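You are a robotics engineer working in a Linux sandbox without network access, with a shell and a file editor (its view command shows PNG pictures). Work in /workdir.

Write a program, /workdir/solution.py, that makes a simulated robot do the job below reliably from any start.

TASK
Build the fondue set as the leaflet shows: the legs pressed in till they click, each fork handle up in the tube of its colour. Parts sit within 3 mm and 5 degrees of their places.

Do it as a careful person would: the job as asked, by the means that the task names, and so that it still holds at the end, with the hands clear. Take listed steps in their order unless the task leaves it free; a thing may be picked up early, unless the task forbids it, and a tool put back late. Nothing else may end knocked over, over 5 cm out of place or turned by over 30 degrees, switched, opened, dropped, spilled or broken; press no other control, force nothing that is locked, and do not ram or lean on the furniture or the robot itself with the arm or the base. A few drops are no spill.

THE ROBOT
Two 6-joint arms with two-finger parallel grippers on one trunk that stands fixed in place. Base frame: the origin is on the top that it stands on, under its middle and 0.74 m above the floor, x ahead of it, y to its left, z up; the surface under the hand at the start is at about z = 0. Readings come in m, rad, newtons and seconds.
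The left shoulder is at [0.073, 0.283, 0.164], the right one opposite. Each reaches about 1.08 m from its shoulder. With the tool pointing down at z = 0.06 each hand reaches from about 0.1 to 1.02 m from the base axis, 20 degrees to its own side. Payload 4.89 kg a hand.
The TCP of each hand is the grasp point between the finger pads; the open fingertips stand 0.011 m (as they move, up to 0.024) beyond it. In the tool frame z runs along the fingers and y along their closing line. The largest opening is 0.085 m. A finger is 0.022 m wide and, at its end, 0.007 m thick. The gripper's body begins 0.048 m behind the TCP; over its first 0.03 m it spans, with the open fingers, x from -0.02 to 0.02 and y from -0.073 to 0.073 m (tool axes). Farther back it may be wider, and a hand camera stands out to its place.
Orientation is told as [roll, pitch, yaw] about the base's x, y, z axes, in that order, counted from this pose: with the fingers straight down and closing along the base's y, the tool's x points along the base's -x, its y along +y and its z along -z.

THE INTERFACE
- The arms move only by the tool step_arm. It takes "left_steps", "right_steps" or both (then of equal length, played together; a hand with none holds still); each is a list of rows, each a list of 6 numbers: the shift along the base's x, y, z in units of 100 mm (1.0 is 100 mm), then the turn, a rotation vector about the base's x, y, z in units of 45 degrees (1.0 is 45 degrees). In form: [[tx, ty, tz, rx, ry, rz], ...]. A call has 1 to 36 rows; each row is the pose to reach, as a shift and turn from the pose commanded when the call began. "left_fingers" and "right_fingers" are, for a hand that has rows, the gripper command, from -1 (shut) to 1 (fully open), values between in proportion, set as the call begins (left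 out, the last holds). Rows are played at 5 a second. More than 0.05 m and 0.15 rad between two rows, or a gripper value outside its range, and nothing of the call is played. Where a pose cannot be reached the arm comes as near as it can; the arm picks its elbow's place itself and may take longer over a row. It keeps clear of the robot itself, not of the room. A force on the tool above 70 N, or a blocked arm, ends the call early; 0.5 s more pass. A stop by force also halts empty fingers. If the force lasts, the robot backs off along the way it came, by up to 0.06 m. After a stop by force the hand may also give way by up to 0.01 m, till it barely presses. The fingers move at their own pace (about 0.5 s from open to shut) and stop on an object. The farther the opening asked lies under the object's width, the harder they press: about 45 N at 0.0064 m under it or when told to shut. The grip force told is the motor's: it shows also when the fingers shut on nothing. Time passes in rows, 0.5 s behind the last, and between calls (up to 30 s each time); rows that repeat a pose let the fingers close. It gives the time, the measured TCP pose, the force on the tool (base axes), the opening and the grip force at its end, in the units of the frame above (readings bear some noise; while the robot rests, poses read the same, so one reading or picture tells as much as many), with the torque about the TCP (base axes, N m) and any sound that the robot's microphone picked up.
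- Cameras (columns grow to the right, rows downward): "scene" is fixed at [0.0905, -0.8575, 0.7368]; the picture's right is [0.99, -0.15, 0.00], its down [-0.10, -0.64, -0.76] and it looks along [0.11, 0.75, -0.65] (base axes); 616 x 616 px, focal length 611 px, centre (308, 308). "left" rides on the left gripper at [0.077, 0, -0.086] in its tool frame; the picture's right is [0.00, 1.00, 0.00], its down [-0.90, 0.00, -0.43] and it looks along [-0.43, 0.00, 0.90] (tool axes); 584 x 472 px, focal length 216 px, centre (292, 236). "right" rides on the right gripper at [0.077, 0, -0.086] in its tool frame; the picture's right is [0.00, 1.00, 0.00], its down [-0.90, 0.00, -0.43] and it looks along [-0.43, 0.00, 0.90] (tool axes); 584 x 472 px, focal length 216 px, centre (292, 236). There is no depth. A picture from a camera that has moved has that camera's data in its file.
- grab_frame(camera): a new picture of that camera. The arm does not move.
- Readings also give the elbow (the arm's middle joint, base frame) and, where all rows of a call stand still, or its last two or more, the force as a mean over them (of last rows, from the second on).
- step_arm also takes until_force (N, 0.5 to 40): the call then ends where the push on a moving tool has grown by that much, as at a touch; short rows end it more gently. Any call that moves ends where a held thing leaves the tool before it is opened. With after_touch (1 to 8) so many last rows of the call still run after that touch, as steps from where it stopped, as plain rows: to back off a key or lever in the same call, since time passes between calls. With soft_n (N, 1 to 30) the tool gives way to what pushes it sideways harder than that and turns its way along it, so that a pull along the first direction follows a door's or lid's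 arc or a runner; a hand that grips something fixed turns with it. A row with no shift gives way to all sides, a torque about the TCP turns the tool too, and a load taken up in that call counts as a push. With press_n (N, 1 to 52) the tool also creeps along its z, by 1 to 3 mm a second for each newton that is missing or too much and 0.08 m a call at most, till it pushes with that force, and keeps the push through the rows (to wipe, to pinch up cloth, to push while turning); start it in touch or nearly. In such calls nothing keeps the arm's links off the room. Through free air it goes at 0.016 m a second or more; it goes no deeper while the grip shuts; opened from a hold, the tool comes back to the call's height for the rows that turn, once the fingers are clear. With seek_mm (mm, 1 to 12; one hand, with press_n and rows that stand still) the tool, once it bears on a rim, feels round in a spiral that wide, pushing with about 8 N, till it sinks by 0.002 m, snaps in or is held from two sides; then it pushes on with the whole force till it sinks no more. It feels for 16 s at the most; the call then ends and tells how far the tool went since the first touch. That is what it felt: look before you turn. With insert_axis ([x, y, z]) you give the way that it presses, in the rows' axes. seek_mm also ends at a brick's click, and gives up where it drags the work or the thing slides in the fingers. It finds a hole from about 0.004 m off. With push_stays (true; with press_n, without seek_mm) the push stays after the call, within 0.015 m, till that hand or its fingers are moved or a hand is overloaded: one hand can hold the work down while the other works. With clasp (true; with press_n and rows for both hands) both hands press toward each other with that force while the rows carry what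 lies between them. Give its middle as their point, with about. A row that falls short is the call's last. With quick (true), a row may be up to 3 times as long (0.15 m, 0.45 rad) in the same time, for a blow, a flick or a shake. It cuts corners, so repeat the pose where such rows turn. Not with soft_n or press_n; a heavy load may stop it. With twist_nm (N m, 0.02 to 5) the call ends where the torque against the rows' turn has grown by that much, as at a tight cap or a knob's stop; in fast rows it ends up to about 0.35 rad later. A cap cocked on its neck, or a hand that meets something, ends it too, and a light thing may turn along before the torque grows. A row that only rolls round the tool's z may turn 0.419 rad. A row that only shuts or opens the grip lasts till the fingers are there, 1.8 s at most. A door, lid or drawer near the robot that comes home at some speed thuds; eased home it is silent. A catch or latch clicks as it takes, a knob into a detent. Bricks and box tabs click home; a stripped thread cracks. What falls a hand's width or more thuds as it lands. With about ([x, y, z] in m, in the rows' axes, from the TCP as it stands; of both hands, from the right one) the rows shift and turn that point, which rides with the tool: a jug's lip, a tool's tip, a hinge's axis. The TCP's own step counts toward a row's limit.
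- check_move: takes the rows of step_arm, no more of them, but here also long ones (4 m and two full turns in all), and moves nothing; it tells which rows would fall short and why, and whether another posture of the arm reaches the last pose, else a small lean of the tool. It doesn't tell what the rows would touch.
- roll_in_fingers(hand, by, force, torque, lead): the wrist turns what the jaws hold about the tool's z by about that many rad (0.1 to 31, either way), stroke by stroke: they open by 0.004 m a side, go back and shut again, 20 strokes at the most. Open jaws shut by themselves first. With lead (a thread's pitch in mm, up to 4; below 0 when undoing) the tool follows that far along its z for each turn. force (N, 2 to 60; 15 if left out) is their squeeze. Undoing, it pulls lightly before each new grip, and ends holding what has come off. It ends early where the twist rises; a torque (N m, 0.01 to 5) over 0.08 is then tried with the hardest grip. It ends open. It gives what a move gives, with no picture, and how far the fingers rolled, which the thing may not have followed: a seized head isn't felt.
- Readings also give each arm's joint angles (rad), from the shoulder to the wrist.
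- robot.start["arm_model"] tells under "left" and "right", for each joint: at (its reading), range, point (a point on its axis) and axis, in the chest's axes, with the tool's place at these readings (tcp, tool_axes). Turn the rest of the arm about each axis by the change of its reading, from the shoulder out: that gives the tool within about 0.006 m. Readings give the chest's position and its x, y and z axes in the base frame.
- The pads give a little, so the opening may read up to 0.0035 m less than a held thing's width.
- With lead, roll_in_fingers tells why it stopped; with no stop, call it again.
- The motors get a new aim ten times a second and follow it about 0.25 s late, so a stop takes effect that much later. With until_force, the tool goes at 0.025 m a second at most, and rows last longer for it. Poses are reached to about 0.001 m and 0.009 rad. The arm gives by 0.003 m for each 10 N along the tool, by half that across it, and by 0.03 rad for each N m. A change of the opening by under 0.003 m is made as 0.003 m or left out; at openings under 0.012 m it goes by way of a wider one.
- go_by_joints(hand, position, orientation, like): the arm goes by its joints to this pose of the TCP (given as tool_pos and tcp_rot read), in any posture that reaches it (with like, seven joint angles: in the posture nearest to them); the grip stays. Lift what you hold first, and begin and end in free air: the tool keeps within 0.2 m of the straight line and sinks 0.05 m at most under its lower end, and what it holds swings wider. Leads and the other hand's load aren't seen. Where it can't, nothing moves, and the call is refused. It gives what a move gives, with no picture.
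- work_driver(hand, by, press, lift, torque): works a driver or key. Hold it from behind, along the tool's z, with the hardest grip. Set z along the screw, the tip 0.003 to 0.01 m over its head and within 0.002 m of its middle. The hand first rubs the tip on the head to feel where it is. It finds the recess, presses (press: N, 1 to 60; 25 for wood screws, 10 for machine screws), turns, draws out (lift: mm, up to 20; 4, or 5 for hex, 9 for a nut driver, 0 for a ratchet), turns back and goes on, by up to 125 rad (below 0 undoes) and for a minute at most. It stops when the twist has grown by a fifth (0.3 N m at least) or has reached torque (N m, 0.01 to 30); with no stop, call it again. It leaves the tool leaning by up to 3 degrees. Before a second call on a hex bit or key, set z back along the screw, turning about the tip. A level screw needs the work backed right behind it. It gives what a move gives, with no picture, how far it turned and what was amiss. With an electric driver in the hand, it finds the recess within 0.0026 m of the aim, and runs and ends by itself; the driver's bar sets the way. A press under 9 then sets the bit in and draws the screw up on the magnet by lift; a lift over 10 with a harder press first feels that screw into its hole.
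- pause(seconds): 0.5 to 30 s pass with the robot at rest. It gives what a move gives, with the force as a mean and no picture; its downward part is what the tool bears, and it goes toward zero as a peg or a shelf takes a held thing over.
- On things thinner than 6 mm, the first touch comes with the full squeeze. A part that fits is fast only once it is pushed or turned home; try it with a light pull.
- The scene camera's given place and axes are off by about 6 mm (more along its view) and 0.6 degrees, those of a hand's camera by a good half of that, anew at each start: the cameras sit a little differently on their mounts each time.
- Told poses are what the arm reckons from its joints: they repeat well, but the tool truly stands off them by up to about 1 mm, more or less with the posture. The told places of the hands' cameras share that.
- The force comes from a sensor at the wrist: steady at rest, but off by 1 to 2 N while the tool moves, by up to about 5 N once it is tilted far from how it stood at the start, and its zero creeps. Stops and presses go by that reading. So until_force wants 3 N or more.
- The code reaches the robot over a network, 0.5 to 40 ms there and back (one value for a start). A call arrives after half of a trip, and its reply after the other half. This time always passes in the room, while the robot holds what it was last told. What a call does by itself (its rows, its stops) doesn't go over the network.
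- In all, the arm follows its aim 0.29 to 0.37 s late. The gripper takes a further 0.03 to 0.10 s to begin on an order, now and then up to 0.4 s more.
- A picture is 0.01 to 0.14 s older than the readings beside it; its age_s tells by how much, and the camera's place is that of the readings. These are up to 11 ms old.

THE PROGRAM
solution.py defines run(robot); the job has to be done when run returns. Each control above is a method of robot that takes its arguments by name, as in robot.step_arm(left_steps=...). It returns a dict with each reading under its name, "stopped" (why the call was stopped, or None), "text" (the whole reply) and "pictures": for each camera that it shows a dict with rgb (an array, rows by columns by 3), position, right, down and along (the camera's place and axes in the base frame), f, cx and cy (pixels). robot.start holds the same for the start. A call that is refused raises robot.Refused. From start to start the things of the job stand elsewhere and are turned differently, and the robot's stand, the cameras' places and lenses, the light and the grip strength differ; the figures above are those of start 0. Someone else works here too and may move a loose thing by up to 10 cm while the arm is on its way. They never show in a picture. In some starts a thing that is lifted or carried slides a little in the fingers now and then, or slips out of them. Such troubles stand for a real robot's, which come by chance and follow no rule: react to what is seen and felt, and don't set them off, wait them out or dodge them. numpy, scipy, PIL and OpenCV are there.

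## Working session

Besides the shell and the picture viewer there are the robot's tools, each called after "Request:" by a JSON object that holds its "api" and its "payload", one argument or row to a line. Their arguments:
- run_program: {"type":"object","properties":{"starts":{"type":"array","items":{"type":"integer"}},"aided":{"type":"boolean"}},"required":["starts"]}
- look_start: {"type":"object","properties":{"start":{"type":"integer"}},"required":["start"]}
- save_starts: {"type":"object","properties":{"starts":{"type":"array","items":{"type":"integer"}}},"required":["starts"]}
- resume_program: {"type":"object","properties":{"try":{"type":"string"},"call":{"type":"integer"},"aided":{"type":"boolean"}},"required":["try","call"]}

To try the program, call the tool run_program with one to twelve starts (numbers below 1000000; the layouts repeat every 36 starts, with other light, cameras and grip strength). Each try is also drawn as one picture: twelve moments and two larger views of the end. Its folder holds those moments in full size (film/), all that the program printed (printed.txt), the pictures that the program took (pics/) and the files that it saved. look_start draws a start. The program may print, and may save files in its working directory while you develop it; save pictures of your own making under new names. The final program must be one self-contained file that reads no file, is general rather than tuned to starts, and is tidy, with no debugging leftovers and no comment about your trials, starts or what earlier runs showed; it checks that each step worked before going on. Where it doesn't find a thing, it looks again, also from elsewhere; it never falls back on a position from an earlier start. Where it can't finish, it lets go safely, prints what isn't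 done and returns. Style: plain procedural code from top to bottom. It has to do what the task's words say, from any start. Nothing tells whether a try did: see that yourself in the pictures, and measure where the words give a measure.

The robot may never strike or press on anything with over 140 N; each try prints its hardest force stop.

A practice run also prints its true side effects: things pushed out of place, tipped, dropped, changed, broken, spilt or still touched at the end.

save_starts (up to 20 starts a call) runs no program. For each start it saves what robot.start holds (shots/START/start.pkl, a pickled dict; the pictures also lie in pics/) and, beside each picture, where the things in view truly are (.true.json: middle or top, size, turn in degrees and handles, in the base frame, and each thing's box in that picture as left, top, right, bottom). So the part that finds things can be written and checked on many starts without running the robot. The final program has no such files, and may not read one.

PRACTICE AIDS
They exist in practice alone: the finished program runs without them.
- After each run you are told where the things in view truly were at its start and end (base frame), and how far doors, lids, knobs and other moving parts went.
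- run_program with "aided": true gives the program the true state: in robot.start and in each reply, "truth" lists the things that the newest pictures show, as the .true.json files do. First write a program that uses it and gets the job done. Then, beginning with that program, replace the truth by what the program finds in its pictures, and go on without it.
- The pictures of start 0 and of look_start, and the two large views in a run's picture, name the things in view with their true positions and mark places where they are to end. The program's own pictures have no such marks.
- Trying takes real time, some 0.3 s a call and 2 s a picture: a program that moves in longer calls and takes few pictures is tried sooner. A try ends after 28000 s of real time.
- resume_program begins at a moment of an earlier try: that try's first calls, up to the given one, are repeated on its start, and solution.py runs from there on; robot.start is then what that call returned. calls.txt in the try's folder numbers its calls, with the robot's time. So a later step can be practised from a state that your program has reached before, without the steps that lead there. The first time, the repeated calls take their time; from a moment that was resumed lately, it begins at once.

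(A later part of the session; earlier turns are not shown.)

```bash
cd /workdir; sh dev/build.sh debug; cat dev/src/90_run.py; cat dev/src/70_survey.py
```

```text
2019 solution.py
# ---------------------------------------------------------------- the job

STAGES = (("cup",), ("tin",), ("crown",), LEGS, ("ring",), ("pot",), FORKS)
TOLERANCE = 0.003


def start_up(robot):
    state.clear()
    state.update(robot=robot, reading=robot.start, where={}, aboard={}, done=set(), held=(), clicks=0, placings=[],
                 width=0.0, slipped={}, fallen=set(), lost=False,
                 tried={name: [] for name in PARTS}, missed={name: [] for name in PARTS},
                 mount={hand: np.eye(4) for hand in HANDS}, calibrated=set(),
                 base={hand: np.array(robot.start["arm_model"][hand]["point"][0]) * [1, 1, 0] for hand in HANDS})
    state["aim"] = {hand: tool_pose(hand) for hand in HANDS}


def still_to_do(names):
    """The parts that aren't in place; those that will stand in a shoulder's way come last."""
    def room(name):
        return min(apart(target_of(name), shift(*base)) for base in state["base"].values())
    return sorted((name for name in names if name not in state["done"]), key=room, reverse=True)


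def attempt(names):
    """Makes one attempt at the first of these parts that is in sight and in reach; tells whether there was one."""
    for name in names:
        if name not in state["where"]:
            continue
        tumbled = name not in RODS and lying(state["where"][name])
        choice, stopover = None if tumbled else choose_grasp(name, target_of(name)), None
        if not choice and name not in state["aboard"] and (name not in RODS or lying(state["where"][name])):
            choice, stopover = choose_stopover(name)
        if choice:
            hand, grasp, trip = choice
            if not take_trip(hand, trip, opening_for(name)):
                state["tried"][name].append((hand, stance(name, state["where"][name]) @ grasp))
                draw_back()
            elif install(name, hand, grasp, stopover):
                state["done"].add(name)
            return True
    return False


def do_stage(names):
    """Puts these parts in place, in any order; tells whether that worked."""
    calibrate_hands()
    idle = 0
    for _ in range(6 + sum(FORK_PLACINGS + 4 if name in FORKS else 6 for name in names)):
        if not still_to_do(names) or idle > 2:
            break
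        if idle or state["lost"]:
            survey(names)
        idle = 0 if attempt(still_to_do(names)) else idle + 1
    return not still_to_do(names)


def build():
    survey(PARTS)
    if "board" not in state["where"]:
        return
    if not all(do_stage(names) for names in STAGES):
        return
    for _ in range(3):
        # A last look at the parts that later moves could have disturbed, till none needs touching.
        placings = len(state["placings"])
        state["done"] -= {"pot", *FORKS}
        if not do_stage(("pot", *FORKS)) or len(state["placings"]) == placings:
            return


def run(robot):
    start_up(robot)
    if all(unfold(hand) for hand in HANDS):
        build()
        draw_back()
    left_over = [name for names in STAGES for name in names if name not in state["done"] or offset_of(name) > TOLERANCE]
    if left_over:
        print("Not done; these parts are not in place: " + ", ".join(left_over))
    else:
        print("The fondue set is built.")
# ---------------------------------------------------------------- looking round

def vantage(hand, swing, reach, height, sixth):
    """A tool pose to look from, raised as far as the things under it ask."""
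    swing = np.clip(swing, *free_swing(hand, 0.15))
    postures = np.array([[swing, reach, height + more, 0, np.pi / 2, sixth] for more in np.arange(0, 0.25, 0.03)])
    return skeleton(hand, postures[np.argmax(clearance(hand, postures, FULL_GAP)[1] > 0.025)])["poses"]


def look_round(hand, swing, reach, heights):
    """Up to three views from one spot, with the wrist turned between them."""
    views = []
    for sixth, height in zip(np.sign(posture_now(hand)[5] + 1e-9) * np.array([2.0, 0.0, -2.0]), heights):
        if travel(hand, vantage(hand, swing, reach, height, sixth), FULL_GAP):
            views.append(look(hand))
    return views


def can_swing_over(hand, spot):
    low, high = free_swing(hand)
    return low - 0.3 < postures_of(hand, shift(*spot[:2]) @ DOWNWARD)[0, 0] < high + 0.3


def look_closely(hand, spot, higher=0.0):
    """Views of a spot on the table from close by."""
    if not can_swing_over(hand, spot):
        return []
    swing, reach = postures_of(hand, shift(*spot[:2]) @ DOWNWARD)[0, :2]
    return look_round(hand, swing, np.clip(reach, 0.24, 0.7), np.array([0.13, 0.2, 0.13]) + higher)


def note_landed(name, pose):
    """Notes where a part has come to rest: upright on the table or in its rack, or else as fallen."""
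    forget(name)
    rack, level = state["where"].get(name + "'s rack"), lean_of(pose) < 0.1
    if level and rack is not None and apart(rack, pose) < 0.008:
        pose = flat_pose(*pose[:2, 3], 0, RACK_FLOOR)
    elif level and name not in RODS and apply(pose, [0, 0, SIZE[name][1]])[2] < SIZE[name][1] + 0.004:
        pose = flat_pose(*pose[:2, 3], yaw_of(pose))
    else:
        state["fallen"].add(name)
    state["where"][name] = pose
    push_back(blocks_of(name, pose))


def inspect_fallen(name, guess):
    """Close views of the place where a part may have fallen, taken without touching it; None if no arm gets there."""
    spot, suspect = apply(guess, [0, 0, BULK[kind_of(name)]]), "suspected " + name
    state["where"][suspect] = guess
    state["fallen"].add(suspect)
    hands = sorted(HANDS, key=lambda hand: abs(np.linalg.norm(spot - state["base"][hand]) - 0.45))
    close = next((views for views in (look_closely(hand, spot) for hand in hands) if len(views) > 1), None)
    forget(suspect)
    return close


def trace_fallen(name, views):
    """Looks closely at the places where a part that has slipped may lie, and notes it where it is found."""
    least = max(LEAST_RATING[kind_of(name)], 0.35)
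    for score, guess in find_fallen(name, views)[:3]:
        if score < 0.6 * least:
            return
        close = inspect_fallen(name, guess)
        score, pose = settle_fallen(name, close, guess) if close else (score, guess)
        if score > least:
            return note_landed(name, pose)
        state["missed"][name].append(guess)


def draw_back():
    """Raises both hands, with the arms drawn in."""
    for hand in HANDS:
        now = posture_now(hand)
        travel(hand, vantage(hand, np.clip(now[0], -0.8, 0.7), 0.3, 0.36, now[5]), FULL_GAP)


def survey(wanted):
    """Looks for the board and the loose parts, from more spots till the wanted ones are found."""
    views, state["lost"] = [], False
    draw_back()
    for swing, reach, height in ((None, 0.3, 0.36), (0.0, 0.45, 0.33), (0.6, 0.28, 0.28), (-0.5, 0.28, 0.28)):
        for hand in HANDS:
            views += look_round(hand, posture_now(hand)[0] if swing is None else swing, reach, [height] * 3)
        if views and state["slipped"] and "leaflet" not in state["where"]:
            find_leaflet(views)
        for name in find_things(views) if views else []:
            if name in wanted and kind_of(name) in state["slipped"]:
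                trace_fallen(name, views)
        if all(name in state["where"] for name in wanted):
            break


def calibrate(hand):
    """Learns how the camera sits on the hand, from views of the board; tells whether that worked."""
    board = state["where"]["board"]
    for higher in (0.0, 0.08):
        views = [without_parts(view) for view in look_closely(hand, board[:3, 3], higher)]
        if len(views) >= 2:
            pose = fit(views, OUTLINES["board"], board, [0.005, 0.005, 0, 0, 0, 0.03],
                       reaches=(10, 8, 6, 4, 3, 2, 1.5, 1.5), mount_slack=0.003)
            if rating(views, "board", pose, np.zeros((1, 3))) > 0.4:
                set_board(pose)
                state["calibrated"].add(hand)
                return True
            state["mount"][hand] = np.eye(4)
    return False


def calibrate_hands():
    """Calibrates the cameras that still need it, as far as the arms can swing over the board."""
    for hand in HANDS:
        in_reach = can_swing_over(hand, state["where"]["board"][:3, 3])
        if hand not in state["calibrated"] and in_reach and not calibrate(hand):
            survey(PARTS)
            calibrate(hand)
```

Request:
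{"api": "run_program", "payload": {
  "starts": [25,1,7,18],
  "aided": true
}}

```text
start 25: the program ran to its end; ended at 843 s after 484 calls; force stops 0; side effects: none; picture: runs/039_start25/film.png
truly, at the start (base frame, m): basalt board middle [0.381, 0.139, 0.036], turned -90.0 degrees; burner cup middle [0.219, -0.066, 0.012], turned -65.0 degrees; fuel tin middle [0.158, 0.054, 0.016], turned -17.0 degrees; flame crown middle [0.179, -0.331, 0.009], turned 117.0 degrees; stand ring middle [0.426, 0.41, 0.005], turned 168.0 degrees; enamel caquelon middle [0.384, -0.159, 0.035], turned -110.0 degrees; green dipping fork middle [0.297, 0.628, 0.101], turned -112.0 degrees; blue dipping fork middle [0.348, 0.607, 0.101], turned -112.0 degrees; yellow dipping fork middle [0.399, 0.587, 0.101], turned -112.0 degrees; red dipping fork middle [0.45, 0.566, 0.101], turned -112.0 degrees; stand leg middle [0.276, 0.456, 0.057], turned 84.0 degrees; stand leg middle [0.27, 0.401, 0.057], turned 84.0 degrees; stand leg middle [0.264, 0.347, 0.057], turned 84.0 degrees; leaflet middle [0.605, 0.087, 0.133], turned -86.0 degrees
truly, at the end (base frame, m): basalt board middle [0.381, 0.139, 0.036], turned -90.0 degrees; burner cup middle [0.382, 0.14, 0.028], turned -64.0 degrees; flame crown middle [0.381, 0.14, 0.049], turned -154.0 degrees; stand ring middle [0.382, 0.139, 0.109], turned 150.0 degrees; enamel caquelon middle [0.382, 0.139, 0.137], turned -90.0 degrees; green dipping fork middle [0.452, 0.244, 0.109], turned -173.0 degrees; blue dipping fork middle [0.31, 0.035, 0.109], turned 167.0 degrees; yellow dipping fork middle [0.453, 0.035, 0.109], turned 174.0 degrees; red dipping fork middle [0.309, 0.245, 0.109], turned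 1.0 degrees; stand leg middle [0.447, 0.14, 0.065], turned 39.0 degrees; stand leg middle [0.349, 0.082, 0.065], turned 114.0 degrees; stand leg middle [0.348, 0.196, 0.065], turned 114.0 degrees; leg rack middle [0.27, 0.401, 0.016], turned -96.0 degrees; leaflet middle [0.605, 0.087, 0.133], turned -86.0 degrees
The fondue set is built.

start 1: the program ran to its end; ended at 917 s after 510 calls; force stops 0; side effects: none; picture: runs/039_start1/film.png
truly, at the start (base frame, m): basalt board middle [0.124, -0.192, 0.036], turned 93.0 degrees; burner cup middle [0.374, -0.135, 0.012], turned 63.0 degrees; flame crown middle [0.463, -0.28, 0.009], turned -154.0 degrees; stand ring middle [0.372, 0.087, 0.005], turned -75.0 degrees; enamel caquelon middle [0.392, -0.52, 0.035], turned -2.0 degrees; green dipping fork middle [0.149, 0.292, 0.101], turned -100.0 degrees; blue dipping fork middle [0.204, 0.283, 0.101], turned -100.0 degrees; yellow dipping fork middle [0.258, 0.274, 0.101], turned -100.0 degrees; red dipping fork middle [0.31, 0.264, 0.101], turned -100.0 degrees; stand leg middle [0.208, 0.183, 0.057], turned 81.0 degrees; stand leg middle [0.199, 0.129, 0.057], turned 81.0 degrees; stand leg middle [0.19, 0.074, 0.057], turned 81.0 degrees; leaflet middle [0.629, -0.135, 0.133], turned -92.0 degrees; leg rack middle [0.199, 0.129, 0.016], turned -99.0 degrees; fork rack middle [0.231, 0.278, 0.016], turned -10.0 degrees
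truly, at the end (base frame, m): basalt board middle [0.124, -0.192, 0.036], turned 93.0 degrees; stand ring middle [0.124, -0.192, 0.109], turned -27.0 degrees; enamel caquelon middle [0.126, -0.193, 0.137], turned -85.0 degrees; green dipping fork middle [0.058, -0.3, 0.109], turned 82.0 degrees; blue dipping fork middle [0.19, -0.084, 0.109], turned -81.0 degrees; yellow dipping fork middle [0.047, -0.091, 0.109], turned 113.0 degrees; red dipping fork middle [0.201, -0.293, 0.109], turned 128.0 degrees; stand leg middle [0.058, -0.195, 0.065], turned 53.0 degrees; leg rack middle [0.199, 0.129, 0.016], turned -99.0 degrees; fork rack middle [0.232, 0.278, 0.016], turned -10.0 degrees
The fondue set is built.

start 7: the program ran to its end; ended at 921 s after 548 calls; force stops 0; side effects: none; picture: runs/039_start7/film.png
truly, at the start (base frame, m): basalt board middle [0.351, -0.033, 0.036], turned 164.0 degrees; fuel tin middle [0.374, -0.449, 0.016], turned -70.0 degrees; stand ring middle [0.381, 0.237, 0.005], turned -93.0 degrees; enamel caquelon middle [0.42, -0.287, 0.035], turned 69.0 degrees; green dipping fork middle [0.23, 0.422, 0.101], turned -107.0 degrees; blue dipping fork middle [0.282, 0.406, 0.101], turned -107.0 degrees; yellow dipping fork middle [0.335, 0.389, 0.101], turned -107.0 degrees; red dipping fork middle [0.387, 0.373, 0.101], turned -107.0 degrees; stand leg middle [0.225, 0.245, 0.057], turned 67.0 degrees; stand leg middle [0.203, 0.194, 0.057], turned 67.0 degrees; stand leg middle [0.182, 0.144, 0.057], turned 67.0 degrees; leaflet middle [0.646, -0.044, 0.133], turned -90.0 degrees; fork rack middle [0.309, 0.398, 0.016], turned -17.0 degrees
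truly, at the end (base frame, m): basalt board middle [0.351, -0.033, 0.036], turned 164.0 degrees; stand ring middle [0.351, -0.033, 0.109], turned -76.0 degrees; enamel caquelon middle [0.352, -0.034, 0.137], turned 164.0 degrees; green dipping fork middle [0.432, -0.131, 0.109], turned 148.0 degrees; blue dipping fork middle [0.271, 0.066, 0.109], turned 174.0 degrees; yellow dipping fork middle [0.231, -0.073, 0.109], turned 177.0 degrees; red dipping fork middle [0.472, 0.008, 0.109], turned -153.0 degrees; stand leg middle [0.333, -0.096, 0.065], turned 66.0 degrees; stand leg middle [0.305, 0.015, 0.065], turned 65.0 degrees; fork rack middle [0.308, 0.398, 0.016], turned -17.0 degrees
The fondue set is built.

start 18: the program ran to its end; ended at 818 s after 488 calls; force stops 0; side effects: none; picture: runs/039_start18/film.png
truly, at the start (base frame, m): basalt board middle [0.372, -0.015, 0.036], turned -176.0 degrees; burner cup middle [0.217, -0.182, 0.012], turned -46.0 degrees; fuel tin middle [0.217, -0.293, 0.016], turned -100.0 degrees; flame crown middle [0.251, -0.415, 0.009], turned -24.0 degrees; stand ring middle [0.354, 0.221, 0.005], turned -69.0 degrees; enamel caquelon middle [0.382, -0.261, 0.035], turned -103.0 degrees; green dipping fork middle [0.285, 0.4, 0.101], turned -92.0 degrees; blue dipping fork middle [0.34, 0.398, 0.101], turned -92.0 degrees; yellow dipping fork middle [0.395, 0.396, 0.101], turned -92.0 degrees; red dipping fork middle [0.45, 0.394, 0.101], turned -92.0 degrees; stand leg middle [0.163, 0.105, 0.057], turned 107.0 degrees; stand leg middle [0.18, 0.052, 0.057], turned 107.0 degrees; leaflet middle [0.648, -0.033, 0.133], turned -92.0 degrees; fork rack middle [0.368, 0.397, 0.016], turned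 -2.0 degrees
truly, at the end (base frame, m): basalt board middle [0.372, -0.015, 0.036], turned -176.0 degrees; burner cup middle [0.373, -0.016, 0.028], turned -30.0 degrees; stand ring middle [0.372, -0.016, 0.109], turned -56.0 degrees; enamel caquelon middle [0.373, -0.016, 0.137], turned 4.0 degrees; green dipping fork middle [0.482, -0.08, 0.109], turned -163.0 degrees; blue dipping fork middle [0.263, 0.049, 0.109], turned -164.0 degrees; yellow dipping fork middle [0.272, -0.094, 0.109], turned -162.0 degrees; red dipping fork middle [0.472, 0.063, 0.109], turned -130.0 degrees; stand leg middle [0.313, 0.014, 0.065], turned 110.0 degrees; stand leg middle [0.377, -0.081, 0.065], turned 81.0 degrees; fork rack middle [0.367, 0.397, 0.016], turned -2.0 degrees; leg rack middle [0.164, 0.104, 0.016], turned -73.0 degrees
The fondue set is built.
```

```bash
cd /workdir; python3 dev/s.py 39 | cut -c1-900; cat dev/ends.py; cat dev/burner.py
```

```text
1 n=510 t=917.4 cpu 63.38 S@1 r|cup:l none@47 FAIL@43 S@52 r|tin:r12|cro:l|thi:r|fir:l|sec:l|rin:l SLIP@273 FAIL@263 S@278 r i0.86 slid8@314|pot:l24|blu:l12 t|blu:l ttt|yel:l12 t|yel:l|red:l12 t|red:l tttt|gre:l24 t|gre:l ttt|blu:l|yel:l|pot:l|red:l|gre:l 
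    FINAL cup 0.0/0 cro 1.4/0 rin 0.0/0 caq 2.2/0/y2 gre 0.7/0 blu 0.7/0 yel 0.4/0 red 0.4/0 tin 1.0/0 The fondue set is built.
7 n=548 t=921.0 cpu 54.38 S@1 r|cup:l|tin:r|cro:l|sec:l|thi:l|fir:l|rin:l|pot:r|red:l t|red:r t|gre:r12 t|gre:l t|gre:r tttt|gre:l tttt|gre:r t|gre:l t|gre:r|blu:l12 t|blu:r t|blu:l t|blu:r t|blu:l t|blu:r t|yel:l|red:l|pot:r|gre:l|blu:l|yel:r 
    FINAL cup 1.0/0 tin 1.0/0 cro 2.0/0 rin 0.0/0 caq 1.4/0/y0 gre 0.2/0 blu 1.4/1 yel 0.8/0 red 0.8/0 The fondue set is built.
18 n=488 t=818.0 cpu 52.32 S@1 r|cup:l slid5@53|tin:l|cro:l|sec:l|thi:l|fir:r|rin:l|pot:r|red:l ttt|red:r ttt|gre:l t|blu:l t|blu:r|yel:l t|yel:r tt|yel:l ttttt|yel:r|red:l|gre:r|pot:r|blu:l|yel:r 
    FINAL cup 1.4/0 tin 1.0/0 cro 1.0/0 rin 1.0/0 caq 1.4/0/y0 gre 0.6/0 blu 0.9/0 yel 0.3/1 red 1.2/0 The fondue set is built.
25 n=484 t=843.2 cpu 70.47 S@1 r r|cup:r|tin:r|cro:l|fir:l12|thi:l12|sec:l|rin:l|pot:r|yel:l t|yel:r|blu:l|gre:l ttttt|red:l SLIP@505 FAIL@494 S@510 r i0.72|red:l62 t|red:l tttttt|yel:r|blu:r|gre:l|pot:l|red:l 
    FINAL cup 1.4/0 tin 1.4/0 cro 1.0/0 rin 1.0/0 caq 1.0/0/y0 gre 1.0/0 blu 1.4/0 yel 1.0/0 red 1.0/1 The fondue set is built.
import numpy as np,sys
T=np.array([(-105,72),(105,-72),(105,72),(-105,-72)]); S=66*np.array([[np.cos(a),np.sin(a)] for a in np.radians([90,210,330])])
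def rows():
    for l in open('/workdir/dev/ends.txt'):
        if l[0]!='#' and l.strip(): yield [np.array(p.split(),float) for p in l.split('|')]
def R(a): a=np.radians(a); return np.array([[np.cos(a),-np.sin(a)],[np.sin(a),np.cos(a)]])
if __name__=='__main__':
  for s,b,r,p,f,g in rows():
    if sys.argv[1:] and str(int(s[0])) not in sys.argv[1:]: continue
    F=f[:8].reshape(4,2); ok=np.isfinite(F[:,0])
    # the board's turn is printed to whole degrees: take the turn within that rounding that suits the tubes
    y=min(b[2]+np.arange(-.5,.51,.05),key=lambda y:np.nansum(((F-b[:2])@R(y)-T)**2))
    loc=lambda q:(q-b[:2])@R(y); n=np.linalg.norm; w=lambda a,P:(a+P/2)%P-P/2
    print(int(s[0]),'ring %.1f mm %+.0f deg z%d'%(n(loc(r[:2])),w(r[3]-y,120),r[2]),'| pot %.1f mm %+.0f deg z%d'%(n(loc(p[:2])),w(p[3]-y,180),p[2]),'| forks',np.round(n(loc(F)-T,axis=1),1),'z',f[8:],'| legs',[(round(float(n(loc(q[:2])-S,axis=1).min()),1),int(q[2])) for q in g.reshape(-1,3)])
# crops of the program's own pictures: the last ones that show cup, tin and crown on the board
import sys,json,glob
exec(''.join(open(f).read() for f in sorted(glob.glob('/workdir/dev/src/[1-5]*.py'))))
sys.path.insert(0,'/workdir/dev'); from ends import rows
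state['mount']={h:np.eye(4) for h in HANDS}; out=[]
B={int(r[0][0]):r[1] for r in rows()}
for s in sys.argv[1:]:
    run=sorted(glob.glob(f'/workdir/runs/*_start{s}'))[-1]; b=B[int(s)]; board=flat_pose(b[0]/1000,b[1]/1000,np.radians(b[2])); best={}
    for j in sorted(glob.glob(run+'/pics/*_[lr]*.json')):
        p=json.load(open(j)); C=shift(*p['position']); C[:3,:3]=np.transpose([p['right'],p['down'],p['along']])
        if apart(C,board)>.2 or C[2,3]>.36: continue
        rgb=cv2.imread(j[:-4]+'png')[:,:,::-1]; v={'hand':'left','told':C,'focal':float(p['f']),'centre':np.float32([p['cx'],p['cy']])-.5,'maps':paint_maps(balanced(rgb)),'sight':np.full(rgb.shape[:2],np.inf,np.float32)}
        sm=[cv2.GaussianBlur(l,(0,0),.8) for l in v['maps']]; sl=np.array([[cv2.Sobel(l,-1,k,1-k)/8 for l in sm] for k in (1,0)]).reshape(2,-1); v['slopes']=sl/np.sqrt((sl**2).sum(0)+.025**2)
        for key,n,thr in (('cup','cup',.33),('tin','tin',.27),('crown','crown',.27),('ring','ring',.36)):
            if agreement(v,OUTLINES[n],board@shift(z=SEAT[n]),NEARBY*.6)[0].max()>thr and (key!='ring' or 'crown' in best):
                q=apply(inverse(C),apply(board,[0,0,SEAT[n]*.6+.015])); px=q[:2]/q[2]*p['f']+[p['cx'],p['cy']]; w=int((.2 if n=='ring' else .11)*p['f']/q[2])
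                if key=='ring' and np.count_nonzero(v['maps'][PAINTS.index('orange')][max(int(px[1])-w//2,0):int(px[1])+w//2,max(int(px[0])-w//2,0):int(px[0])+w//2]>.2)>w*w*.02: continue
                if key=='cup' and 'tin' in best or key=='tin' and 'crown' in best: continue
                im=cv2.resize(cv2.getRectSubPix(np.ascontiguousarray(rgb[:,:,::-1]),(w,w),tuple(map(float,px))),(160,160),interpolation=cv2.INTER_CUBIC)
                cv2.putText(im,f"{s} {key} {j.split('/')[-1][:3]}",(2,12),0,.42,(255,0,255),1); best[key]=im
    out.append(np.hstack([best.get(k,np.zeros((160,160,3),np.uint8)) for k in ('cup','tin','crown','ring')]))
if len(out)%2: out.append(out[0]*0)
cv2.imwrite('/tmp/f.jpg',np.vstack([np.hstack(out[i:i+2]) for i in range(0,len(out),2)]),[1,90])
```

View /workdir/runs/039_start25/film.png

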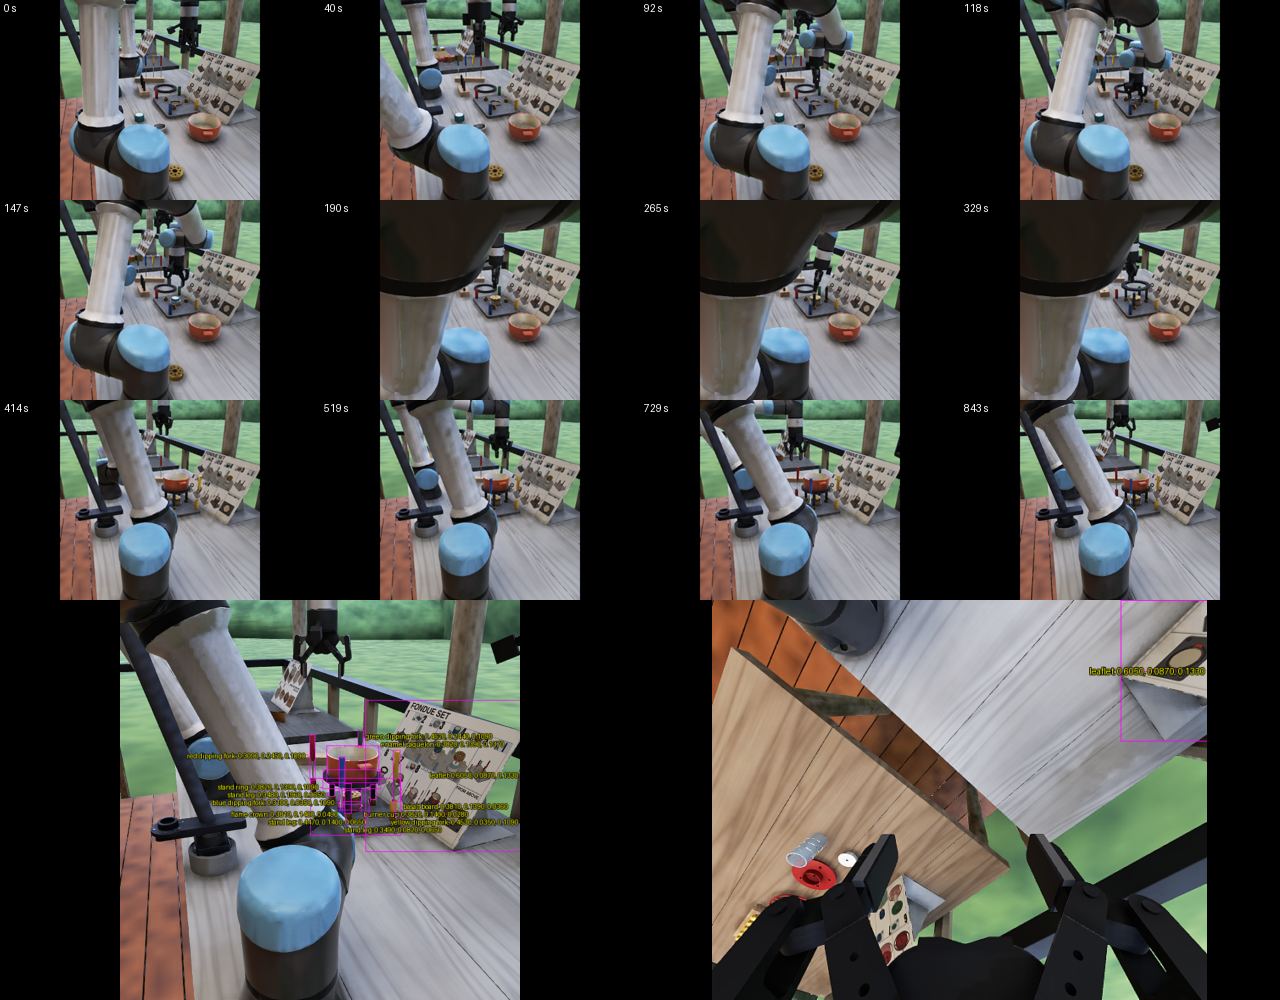

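```bash
cd /workdir; cat dev/src/10_geometry.py dev/src/15_parts.py dev/src/20_arm.py
```

```text
"""Builds the fondue set: burner, legs, ring, pot and forks go onto the board in the leaflet's order.

Lengths are in metres, poses are 4 x 4 matrices in the base frame, and a part's own frame has its
origin in the middle of its underside.
"""
import cv2
import numpy as np
from scipy.ndimage import gaussian_filter1d, map_coordinates
from scipy.spatial.transform import Rotation

HANDS = ("left", "right")
OTHER = {"left": "right", "right": "left"}
DOWNWARD = np.diag([-1.0, 1.0, -1.0, 1.0])
FULL_GAP = 0.085

# What the program knows while it runs; start_up() fills it.
state = {}


# ---------------------------------------------------------------- poses

def shift(x=0.0, y=0.0, z=0.0):
    pose = np.eye(4)
    pose[:3, 3] = x, y, z
    return pose


def turn(axis, angle):
    i, j = {"x": (1, 2), "y": (2, 0), "z": (0, 1)}[axis]
    pose = np.eye(4)
    pose[i, i] = pose[j, j] = np.cos(angle)
    pose[j, i], pose[i, j] = np.sin(angle), -np.sin(angle)
    return pose


def flat_pose(x, y, yaw=0.0, z=0.0):
    return shift(x, y, z) @ turn("z", yaw)


def small_pose(values):
    """The pose for a shift and a rotation vector, given as six numbers."""
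    pose = shift(*values[:3])
    pose[:3, :3] = Rotation.from_rotvec(values[3:6]).as_matrix()
    return pose


def raised(pose, height):
    return shift(z=height) @ pose


def inverse(pose):
    return np.linalg.inv(pose)


def apply(pose, points):
    return np.asarray(points) @ pose[:3, :3].T + pose[:3, 3]


def yaw_of(pose):
    return np.arctan2(pose[1, 0], pose[0, 0])


def lean_of(pose):
    return np.arccos(np.clip(pose[2, 2], -1, 1))


def lying(pose):
    return lean_of(pose) > 0.7


def upside_down(pose):
    return lean_of(pose) > 2.4


def apart(a, b):
    """The level distance between two poses."""
    return np.linalg.norm(a[:2, 3] - b[:2, 3])


def turn_between(a, b):
    return Rotation.from_matrix(b[:3, :3] @ a[:3, :3].T).as_rotvec()


def square(half):
    """The two corners of a square round the origin."""
    return (-half, -half), (half, half)


def grid(low, high, step):
    """Level shifts that fill the rectangle between two corners."""
    xs, ys = (np.arange(low[k], high[k] + step / 2, step) for k in (0, 1))
    return np.stack(np.meshgrid(xs, ys, [0.0]), -1).reshape(-1, 3)


def unit(vectors):
    return vectors / (np.linalg.norm(vectors, axis=-1, keepdims=True) + 1e-12)


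def wrapped(angle, period=2 * np.pi):
    return (angle + period / 2) % period - period / 2


# ---------------------------------------------------------------- the parts

# Outer radius and height of each kind of part.
SIZE = {"cup": (0.028, 0.024), "tin": (0.0235, 0.032), "crown": (0.028, 0.017), "leg": (0.007, 0.098),
        "ring": (0.076, 0.010), "pot": (0.067, 0.070), "fork": (0.0065, 0.185)}
# Height of the middle of each kind's thickest part.
BULK = {"cup": 0.012, "tin": 0.016, "crown": 0.008, "leg": 0.044, "ring": 0.005, "pot": 0.035, "fork": 0.148}
BOARD_HALF, BOARD_TOP = (0.1248, 0.0923), 0.0163
THIRDS = np.radians([90, 210, 330])
SOCKETS = 0.066 * np.stack([np.cos(THIRDS), np.sin(THIRDS)], -1)
SOCKET_RADIUS, SOCKET_TOP = 0.0114, 0.0355
COLLAR_RADIUS, COLLAR_TOP = 0.033, 0.0234
TUBES = {"red": (-0.105, -0.072), "green": (-0.105, 0.072), "blue": (0.105, -0.072), "yellow": (0.105, 0.072)}
TUBE_RADIUS, TUBE_TOP = 0.0082, 0.0713
RING_INNER, POT_FLOOR = 0.056, 0.005
STEM_TOP, STEM_WIDTH = 0.112, 0.005
RACK_RADIUS, RACK_TOP, RACK_FLOOR = 0.037, 0.032, 0.008
LEAFLET_HALF, LEAFLET_TOP, LEAFLET_SLOPE = 0.21, 0.28, 0.56
LEGS = ("first leg", "second leg", "third leg")
FORKS = tuple(colour + " fork" for colour in TUBES)
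RODS = LEGS + FORKS
DRUMS = ("cup", "tin", "crown")
PARTS = ("pot", "ring", "tin", "crown", "cup", *FORKS, *LEGS)

# Height of each part's underside when it is in its place.
SEAT = {"cup": 0.016, "tin": 0.020, "crown": 0.040, "leg": 0.016, "ring": 0.104, "pot": 0.102, "fork": 0.016}


def kind_of(name):
    return name.split()[-1]


def blocks_of(name, pose):
    """Upright blocks (x, y, yaw, half length, half width, rounding, top) that enclose a thing."""
    kind, yaw = kind_of(name), yaw_of(pose)

    def block(spot, length, width, rounding, top):
        return [*apply(pose, [*spot, 0.0])[:2], yaw, length, width, rounding, pose[2, 3] + top]

    if kind == "board":
        return ([block((0, 0), *BOARD_HALF, 0, BOARD_TOP), block((0, 0), 0, 0, COLLAR_RADIUS, COLLAR_TOP)]
                + [block(spot, 0, 0, SOCKET_RADIUS, SOCKET_TOP) for spot in SOCKETS]
                + [block(spot, 0, 0, TUBE_RADIUS, TUBE_TOP) for spot in TUBES.values()])
    if kind == "rack":
        return [block((0, 0), 0, 0, RACK_RADIUS, RACK_TOP - RACK_FLOOR)]
    if kind == "leaflet":
        return [block((0.095 + LEAFLET_SLOPE * top, 0), 0.1, LEAFLET_HALF, 0, top)
                for top in np.linspace(0.02, LEAFLET_TOP, 14)]
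    if kind == "backdrop":
        return [block((0.15 + 0.3 * top, 0), 0.15, 1.0, 0, top) for top in np.linspace(0.04, LEAFLET_TOP, 5)]
    radius, height = SIZE[kind]
    if lying(pose) or kind in ("leg", "fork") and lean_of(pose) > 0.1:
        middle = apply(pose, [0, 0, height / 2])
        length, climb = height / 2 * np.sin(lean_of(pose)), height / 2 * abs(pose[2, 2])
        return [[*middle[:2], np.arctan2(pose[1, 2], pose[0, 2]), length, 0, radius, middle[2] + climb + radius]]
    handles = [block((0, 0), 0.088, 0.018, 0, 0.062)] if kind == "pot" else []
    return [block((0, 0), 0, 0, radius, height)] + handles


def balls_of(kind):
    """Balls (x, y, z, radius) that fill a part, in its own frame."""
    radius, height = SIZE[kind]
    if kind in ("leg", "fork"):
        return np.array([[0, 0, z, radius] for z in np.arange(radius, height, 0.015)])
    size = min(height / 2, radius) + 0.004
    balls = [[(radius - size + 0.004) * np.cos(a), (radius - size + 0.004) * np.sin(a), height / 2, size]
             for a in np.linspace(0, 2 * np.pi, 24 if kind == "ring" else 8, endpoint=False)]
    return np.array(balls + ([[x, 0, 0.055, 0.02] for x in (-0.075, 0.075)] if kind == "pot" else []))


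# ---------------------------------------------------------------- the arms' shape

# A posture is (swing of the first joint, forward reach of the wrist, height of the TCP, pitch of
# the wrist, fifth joint, sixth joint). The left arm is the mirror image of the right one.
SHOULDER_HEIGHT, UPPER_ARM, FOREARM = 0.164, 0.425, 0.392
SIDE_OFFSET, WRIST_LINK, WRIST_TO_TCP = 0.134, 0.100, 0.242
UP = np.array([0.0, 0.0, 1.0])
TRUNK = np.array([[0.0, 0.0, 0.025, 0.052], [0.0, 0.0, 0.07, 0.045], [0.04, 0.0, 0.09, 0.035], [-0.12, 0.0, 0.97, 0.17]]
                 + [[-0.01 - 0.012 * k, 0.0, 0.11 + 0.05 * k, max(0.033, 0.004 * k)] for k in range(19)])
TRUNK_BLOCK = [0.02, 0.0, 0.0, 0.0, 0.0, 0.07, 1.0]


def mirror_of(hand):
    return np.array([1.0, -1.0 if hand == "left" else 1.0, 1.0])


def dot(a, b):
    return (a * b).sum(-1)


def swing_axes(swing):
    zero = np.zeros_like(swing)
    return np.stack([np.cos(swing), np.sin(swing), zero], -1), np.stack([-np.sin(swing), np.cos(swing), zero], -1)


def postures_of(hand, poses):
    """The postures that give these tool poses; NaN where the wrist would be too near the base."""
    poses, mirror = np.reshape(poses, (-1, 4, 4)), mirror_of(hand)
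    tool_x, tool_z = poses[:, :3, 0] * mirror, poses[:, :3, 2] * mirror
    wrist = (poses[:, :3, 3] - state["base"][hand]) * mirror - WRIST_TO_TCP * tool_z
    radius = np.hypot(wrist[:, 0], wrist[:, 1])
    radius = np.where(radius > SIDE_OFFSET + 0.015, radius, np.nan)
    swing = wrapped(np.arctan2(wrist[:, 1], wrist[:, 0]) - np.arcsin(SIDE_OFFSET / radius))
    ahead, side = swing_axes(swing)
    pitch = np.arctan2(-dot(tool_z, ahead), -tool_z[:, 2])
    link = np.cos(pitch)[:, None] * ahead - np.sin(pitch)[:, None] * UP
    sixth = np.arctan2(-dot(tool_x, np.cross(tool_z, link)), -dot(tool_x, link))
    fifth = np.arccos(np.clip(dot(tool_z, side), -1, 1))
    return np.stack([swing, np.sqrt(radius ** 2 - SIDE_OFFSET ** 2), poses[:, 2, 3], pitch, fifth, sixth], -1)


def posture_at(joints):
    """The posture that these joint angles give, whichever way round the shoulder and the wrist are."""
    swing, lift, _, bend, wrist, fifth, sixth = joints
    pitch = lift + bend - wrist
    reach = UPPER_ARM * np.sin(lift) + FOREARM * np.sin(lift + bend) + WRIST_LINK * np.cos(pitch)
    height = SHOULDER_HEIGHT + UPPER_ARM * np.cos(lift) + FOREARM * np.cos(lift + bend) - WRIST_LINK * np.sin(pitch)
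    return np.array([swing, reach, height - WRIST_TO_TCP * np.sin(fifth) * np.cos(pitch), pitch, fifth, sixth])


def skeleton(hand, postures):
    """Tool poses, points and axes along the arm, and whether the joints allow each posture."""
    swing, reach, height, pitch, fifth, sixth = np.reshape(postures, (-1, 6)).T[:, :, None]
    ahead, side = swing_axes(swing[:, 0])
    link = np.cos(pitch) * ahead - np.sin(pitch) * UP
    tool_z = -np.sin(fifth) * (np.sin(pitch) * ahead + np.cos(pitch) * UP) + np.cos(fifth) * side
    tool_x = -np.cos(sixth) * link - np.sin(sixth) * np.cross(tool_z, link)
    wrist = reach * ahead + (height - WRIST_TO_TCP * tool_z[:, 2:]) * UP
    forearm_end = wrist - WRIST_LINK * link
    forward, upward = dot(forearm_end, ahead), forearm_end[:, 2] - SHOULDER_HEIGHT
    cosine = (forward ** 2 + upward ** 2 - UPPER_ARM ** 2 - FOREARM ** 2) / (2 * UPPER_ARM * FOREARM)
    bend = np.arccos(np.clip(cosine, -1, 1))
    lift = np.arctan2(forward, upward) - np.arctan2(FOREARM * np.sin(bend), UPPER_ARM + FOREARM * np.cos(bend))
    elbow = UPPER_ARM * (np.sin(lift)[:, None] * ahead + np.cos(lift)[:, None] * UP) + SHOULDER_HEIGHT * UP
    allowed = ((abs(swing[:, 0]) < 2.85) & (lift > -1.5) & (bend > 0.3) & (bend < 2.78)
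               & (lift + bend - pitch[:, 0] > -1.0) & (abs(fifth[:, 0] - np.pi / 2) < 1.1) & (abs(sixth[:, 0]) < 2.9))
    mirror, base = mirror_of(hand), state["base"][hand]
    tool_x, tool_z, side = tool_x * mirror, tool_z * mirror, side * mirror
    wrist = wrist * mirror + base + SIDE_OFFSET * side
    poses = np.tile(np.eye(4), (len(wrist), 1, 1))
    poses[:, :3] = np.stack([tool_x, np.cross(tool_z, tool_x), tool_z, wrist + WRIST_TO_TCP * tool_z], -1)
    return {"poses": poses, "allowed": allowed, "side": side, "link": link * mirror, "wrist": wrist,
            "shoulder": np.tile(base + SHOULDER_HEIGHT * UP, (len(wrist), 1)), "elbow": elbow * mirror + base,
            "forearm_end": forearm_end * mirror + base}


def fingertip_reach(gap):
    """How far the fingertips stand beyond the TCP at this opening."""
    return 0.011 + 0.05715 * (np.cos(np.arcsin(gap / 0.1143 - 0.1045)) - 0.769)


def hand_balls(gap):
    """The gripper and its camera as balls (x, y, z, radius) in the tool frame."""
    tip, half = fingertip_reach(gap), gap / 2
    balls = [[0.0, 0.0, -0.078, 0.03], [0.0, 0.0, -0.11, 0.042], [0.045, 0.0, -0.115, 0.025],
             [0.081, -0.009, -0.097, 0.026], [0.081, 0.009, -0.097, 0.026]]
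    for sign in (-1, 1):
        balls += [[x, sign * (half + 0.0035), tip - back, 0.005] for x in (-0.007, 0.007) for back in (0.005, 0.018)]
        balls += [[0.0, sign * (half + 0.008), tip - 0.037, 0.013], [0.0, sign * (half + 0.014), tip - 0.054, 0.017],
                  [0.0, sign * (0.04 + 0.3 * half), -0.066, 0.021]]
    return np.array(balls)


def ball_row(start, end, count, radius):
    centres = start[:, None] + (end - start)[:, None] * np.linspace(0, 1, count)[None, :, None]
    return np.concatenate([centres, np.full(centres.shape[:2] + (1,), radius)], -1)


def balls_at(poses, balls):
    centres = np.einsum("nij,bj->nbi", poses[:, :3, :3], balls[:, :3]) + poses[:, None, :3, 3]
    return np.concatenate([centres, np.tile(balls[None, :, 3:], (len(poses), 1, 1))], -1)


def arm_balls(arm, gap):
    """Balls round the arm's near part, its forearm, and its wrist and hand, for each posture."""
    shoulder, elbow, side, end, wrist = arm["shoulder"], arm["elbow"], arm["side"], arm["forearm_end"], arm["wrist"]
    tool_z = arm["poses"][:, :3, 2]
    near = [ball_row(shoulder - 0.15 * UP, shoulder - 0.15 * UP, 1, 0.078),
            ball_row(shoulder - 0.1 * UP, shoulder + 0.015 * UP, 4, 0.063),
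            ball_row(shoulder + 0.05 * side, shoulder + 0.162 * side, 5, 0.064),
            ball_row(shoulder + 0.138 * side, elbow + 0.138 * side, 11, 0.052)]
    middle = [ball_row(elbow + 0.16 * side, elbow, 4, 0.064), ball_row(elbow, end, 9, 0.046)]
    far = [ball_row(end - 0.015 * side, end + 0.13 * side, 5, 0.044),
           ball_row(wrist - 0.125 * arm["link"], wrist, 4, 0.044),
           ball_row(wrist - 0.025 * tool_z, wrist + 0.09 * tool_z, 4, 0.044), balls_at(arm["poses"], hand_balls(gap))]
    return [np.concatenate(rows, 1) for rows in (near, middle, far)]


def shoulder_balls(arm):
    """The shoulder's housing and the root of the upper arm sweep low over the table, so they get a wide berth there."""
    shoulder, side = arm["shoulder"], arm["side"]
    housing = ball_row(shoulder + 0.05 * side, shoulder + 0.15 * side, 5, 0.085)
    root = ball_row(shoulder + 0.14 * side, 0.7 * shoulder + 0.3 * arm["elbow"] + 0.14 * side, 5, 0.087)
    return np.concatenate([housing, root[:, 1:]], 1)


def ball_gaps(balls, others):
    """For each posture, the least distance between two sets of balls."""
    balls, others = balls.astype(np.float32), others.astype(np.float32)
    cross = balls[..., :3] @ np.swapaxes(others[..., :3], -1, -2)
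    squares = dot(balls[..., :3], balls[..., :3])[..., :, None] + dot(others[..., :3], others[..., :3])[..., None, :]
    distances = np.sqrt(np.maximum(squares - 2 * cross, 0))
    return (distances - balls[..., :, None, 3] - others[..., None, :, 3]).min((-1, -2))


def block_gaps(balls, blocks):
    """The least distance to upright blocks (x, y, yaw, half length, half width, rounding, top)."""
    balls = balls.astype(np.float32)
    x, y, yaw, length, width, rounding, top = np.transpose(blocks).astype(np.float32)
    dx, dy = balls[..., 0, None] - x, balls[..., 1, None] - y
    along = np.maximum(abs(dx * np.cos(yaw) + dy * np.sin(yaw)) - length, 0)
    across = np.maximum(abs(dy * np.cos(yaw) - dx * np.sin(yaw)) - width, 0)
    level = np.maximum(np.sqrt(along ** 2 + across ** 2) - rounding, 0)
    return (np.sqrt((level ** 2 + np.maximum(balls[..., 2, None] - top, 0) ** 2).min(-1)) - balls[..., 3]).min(-1)
```

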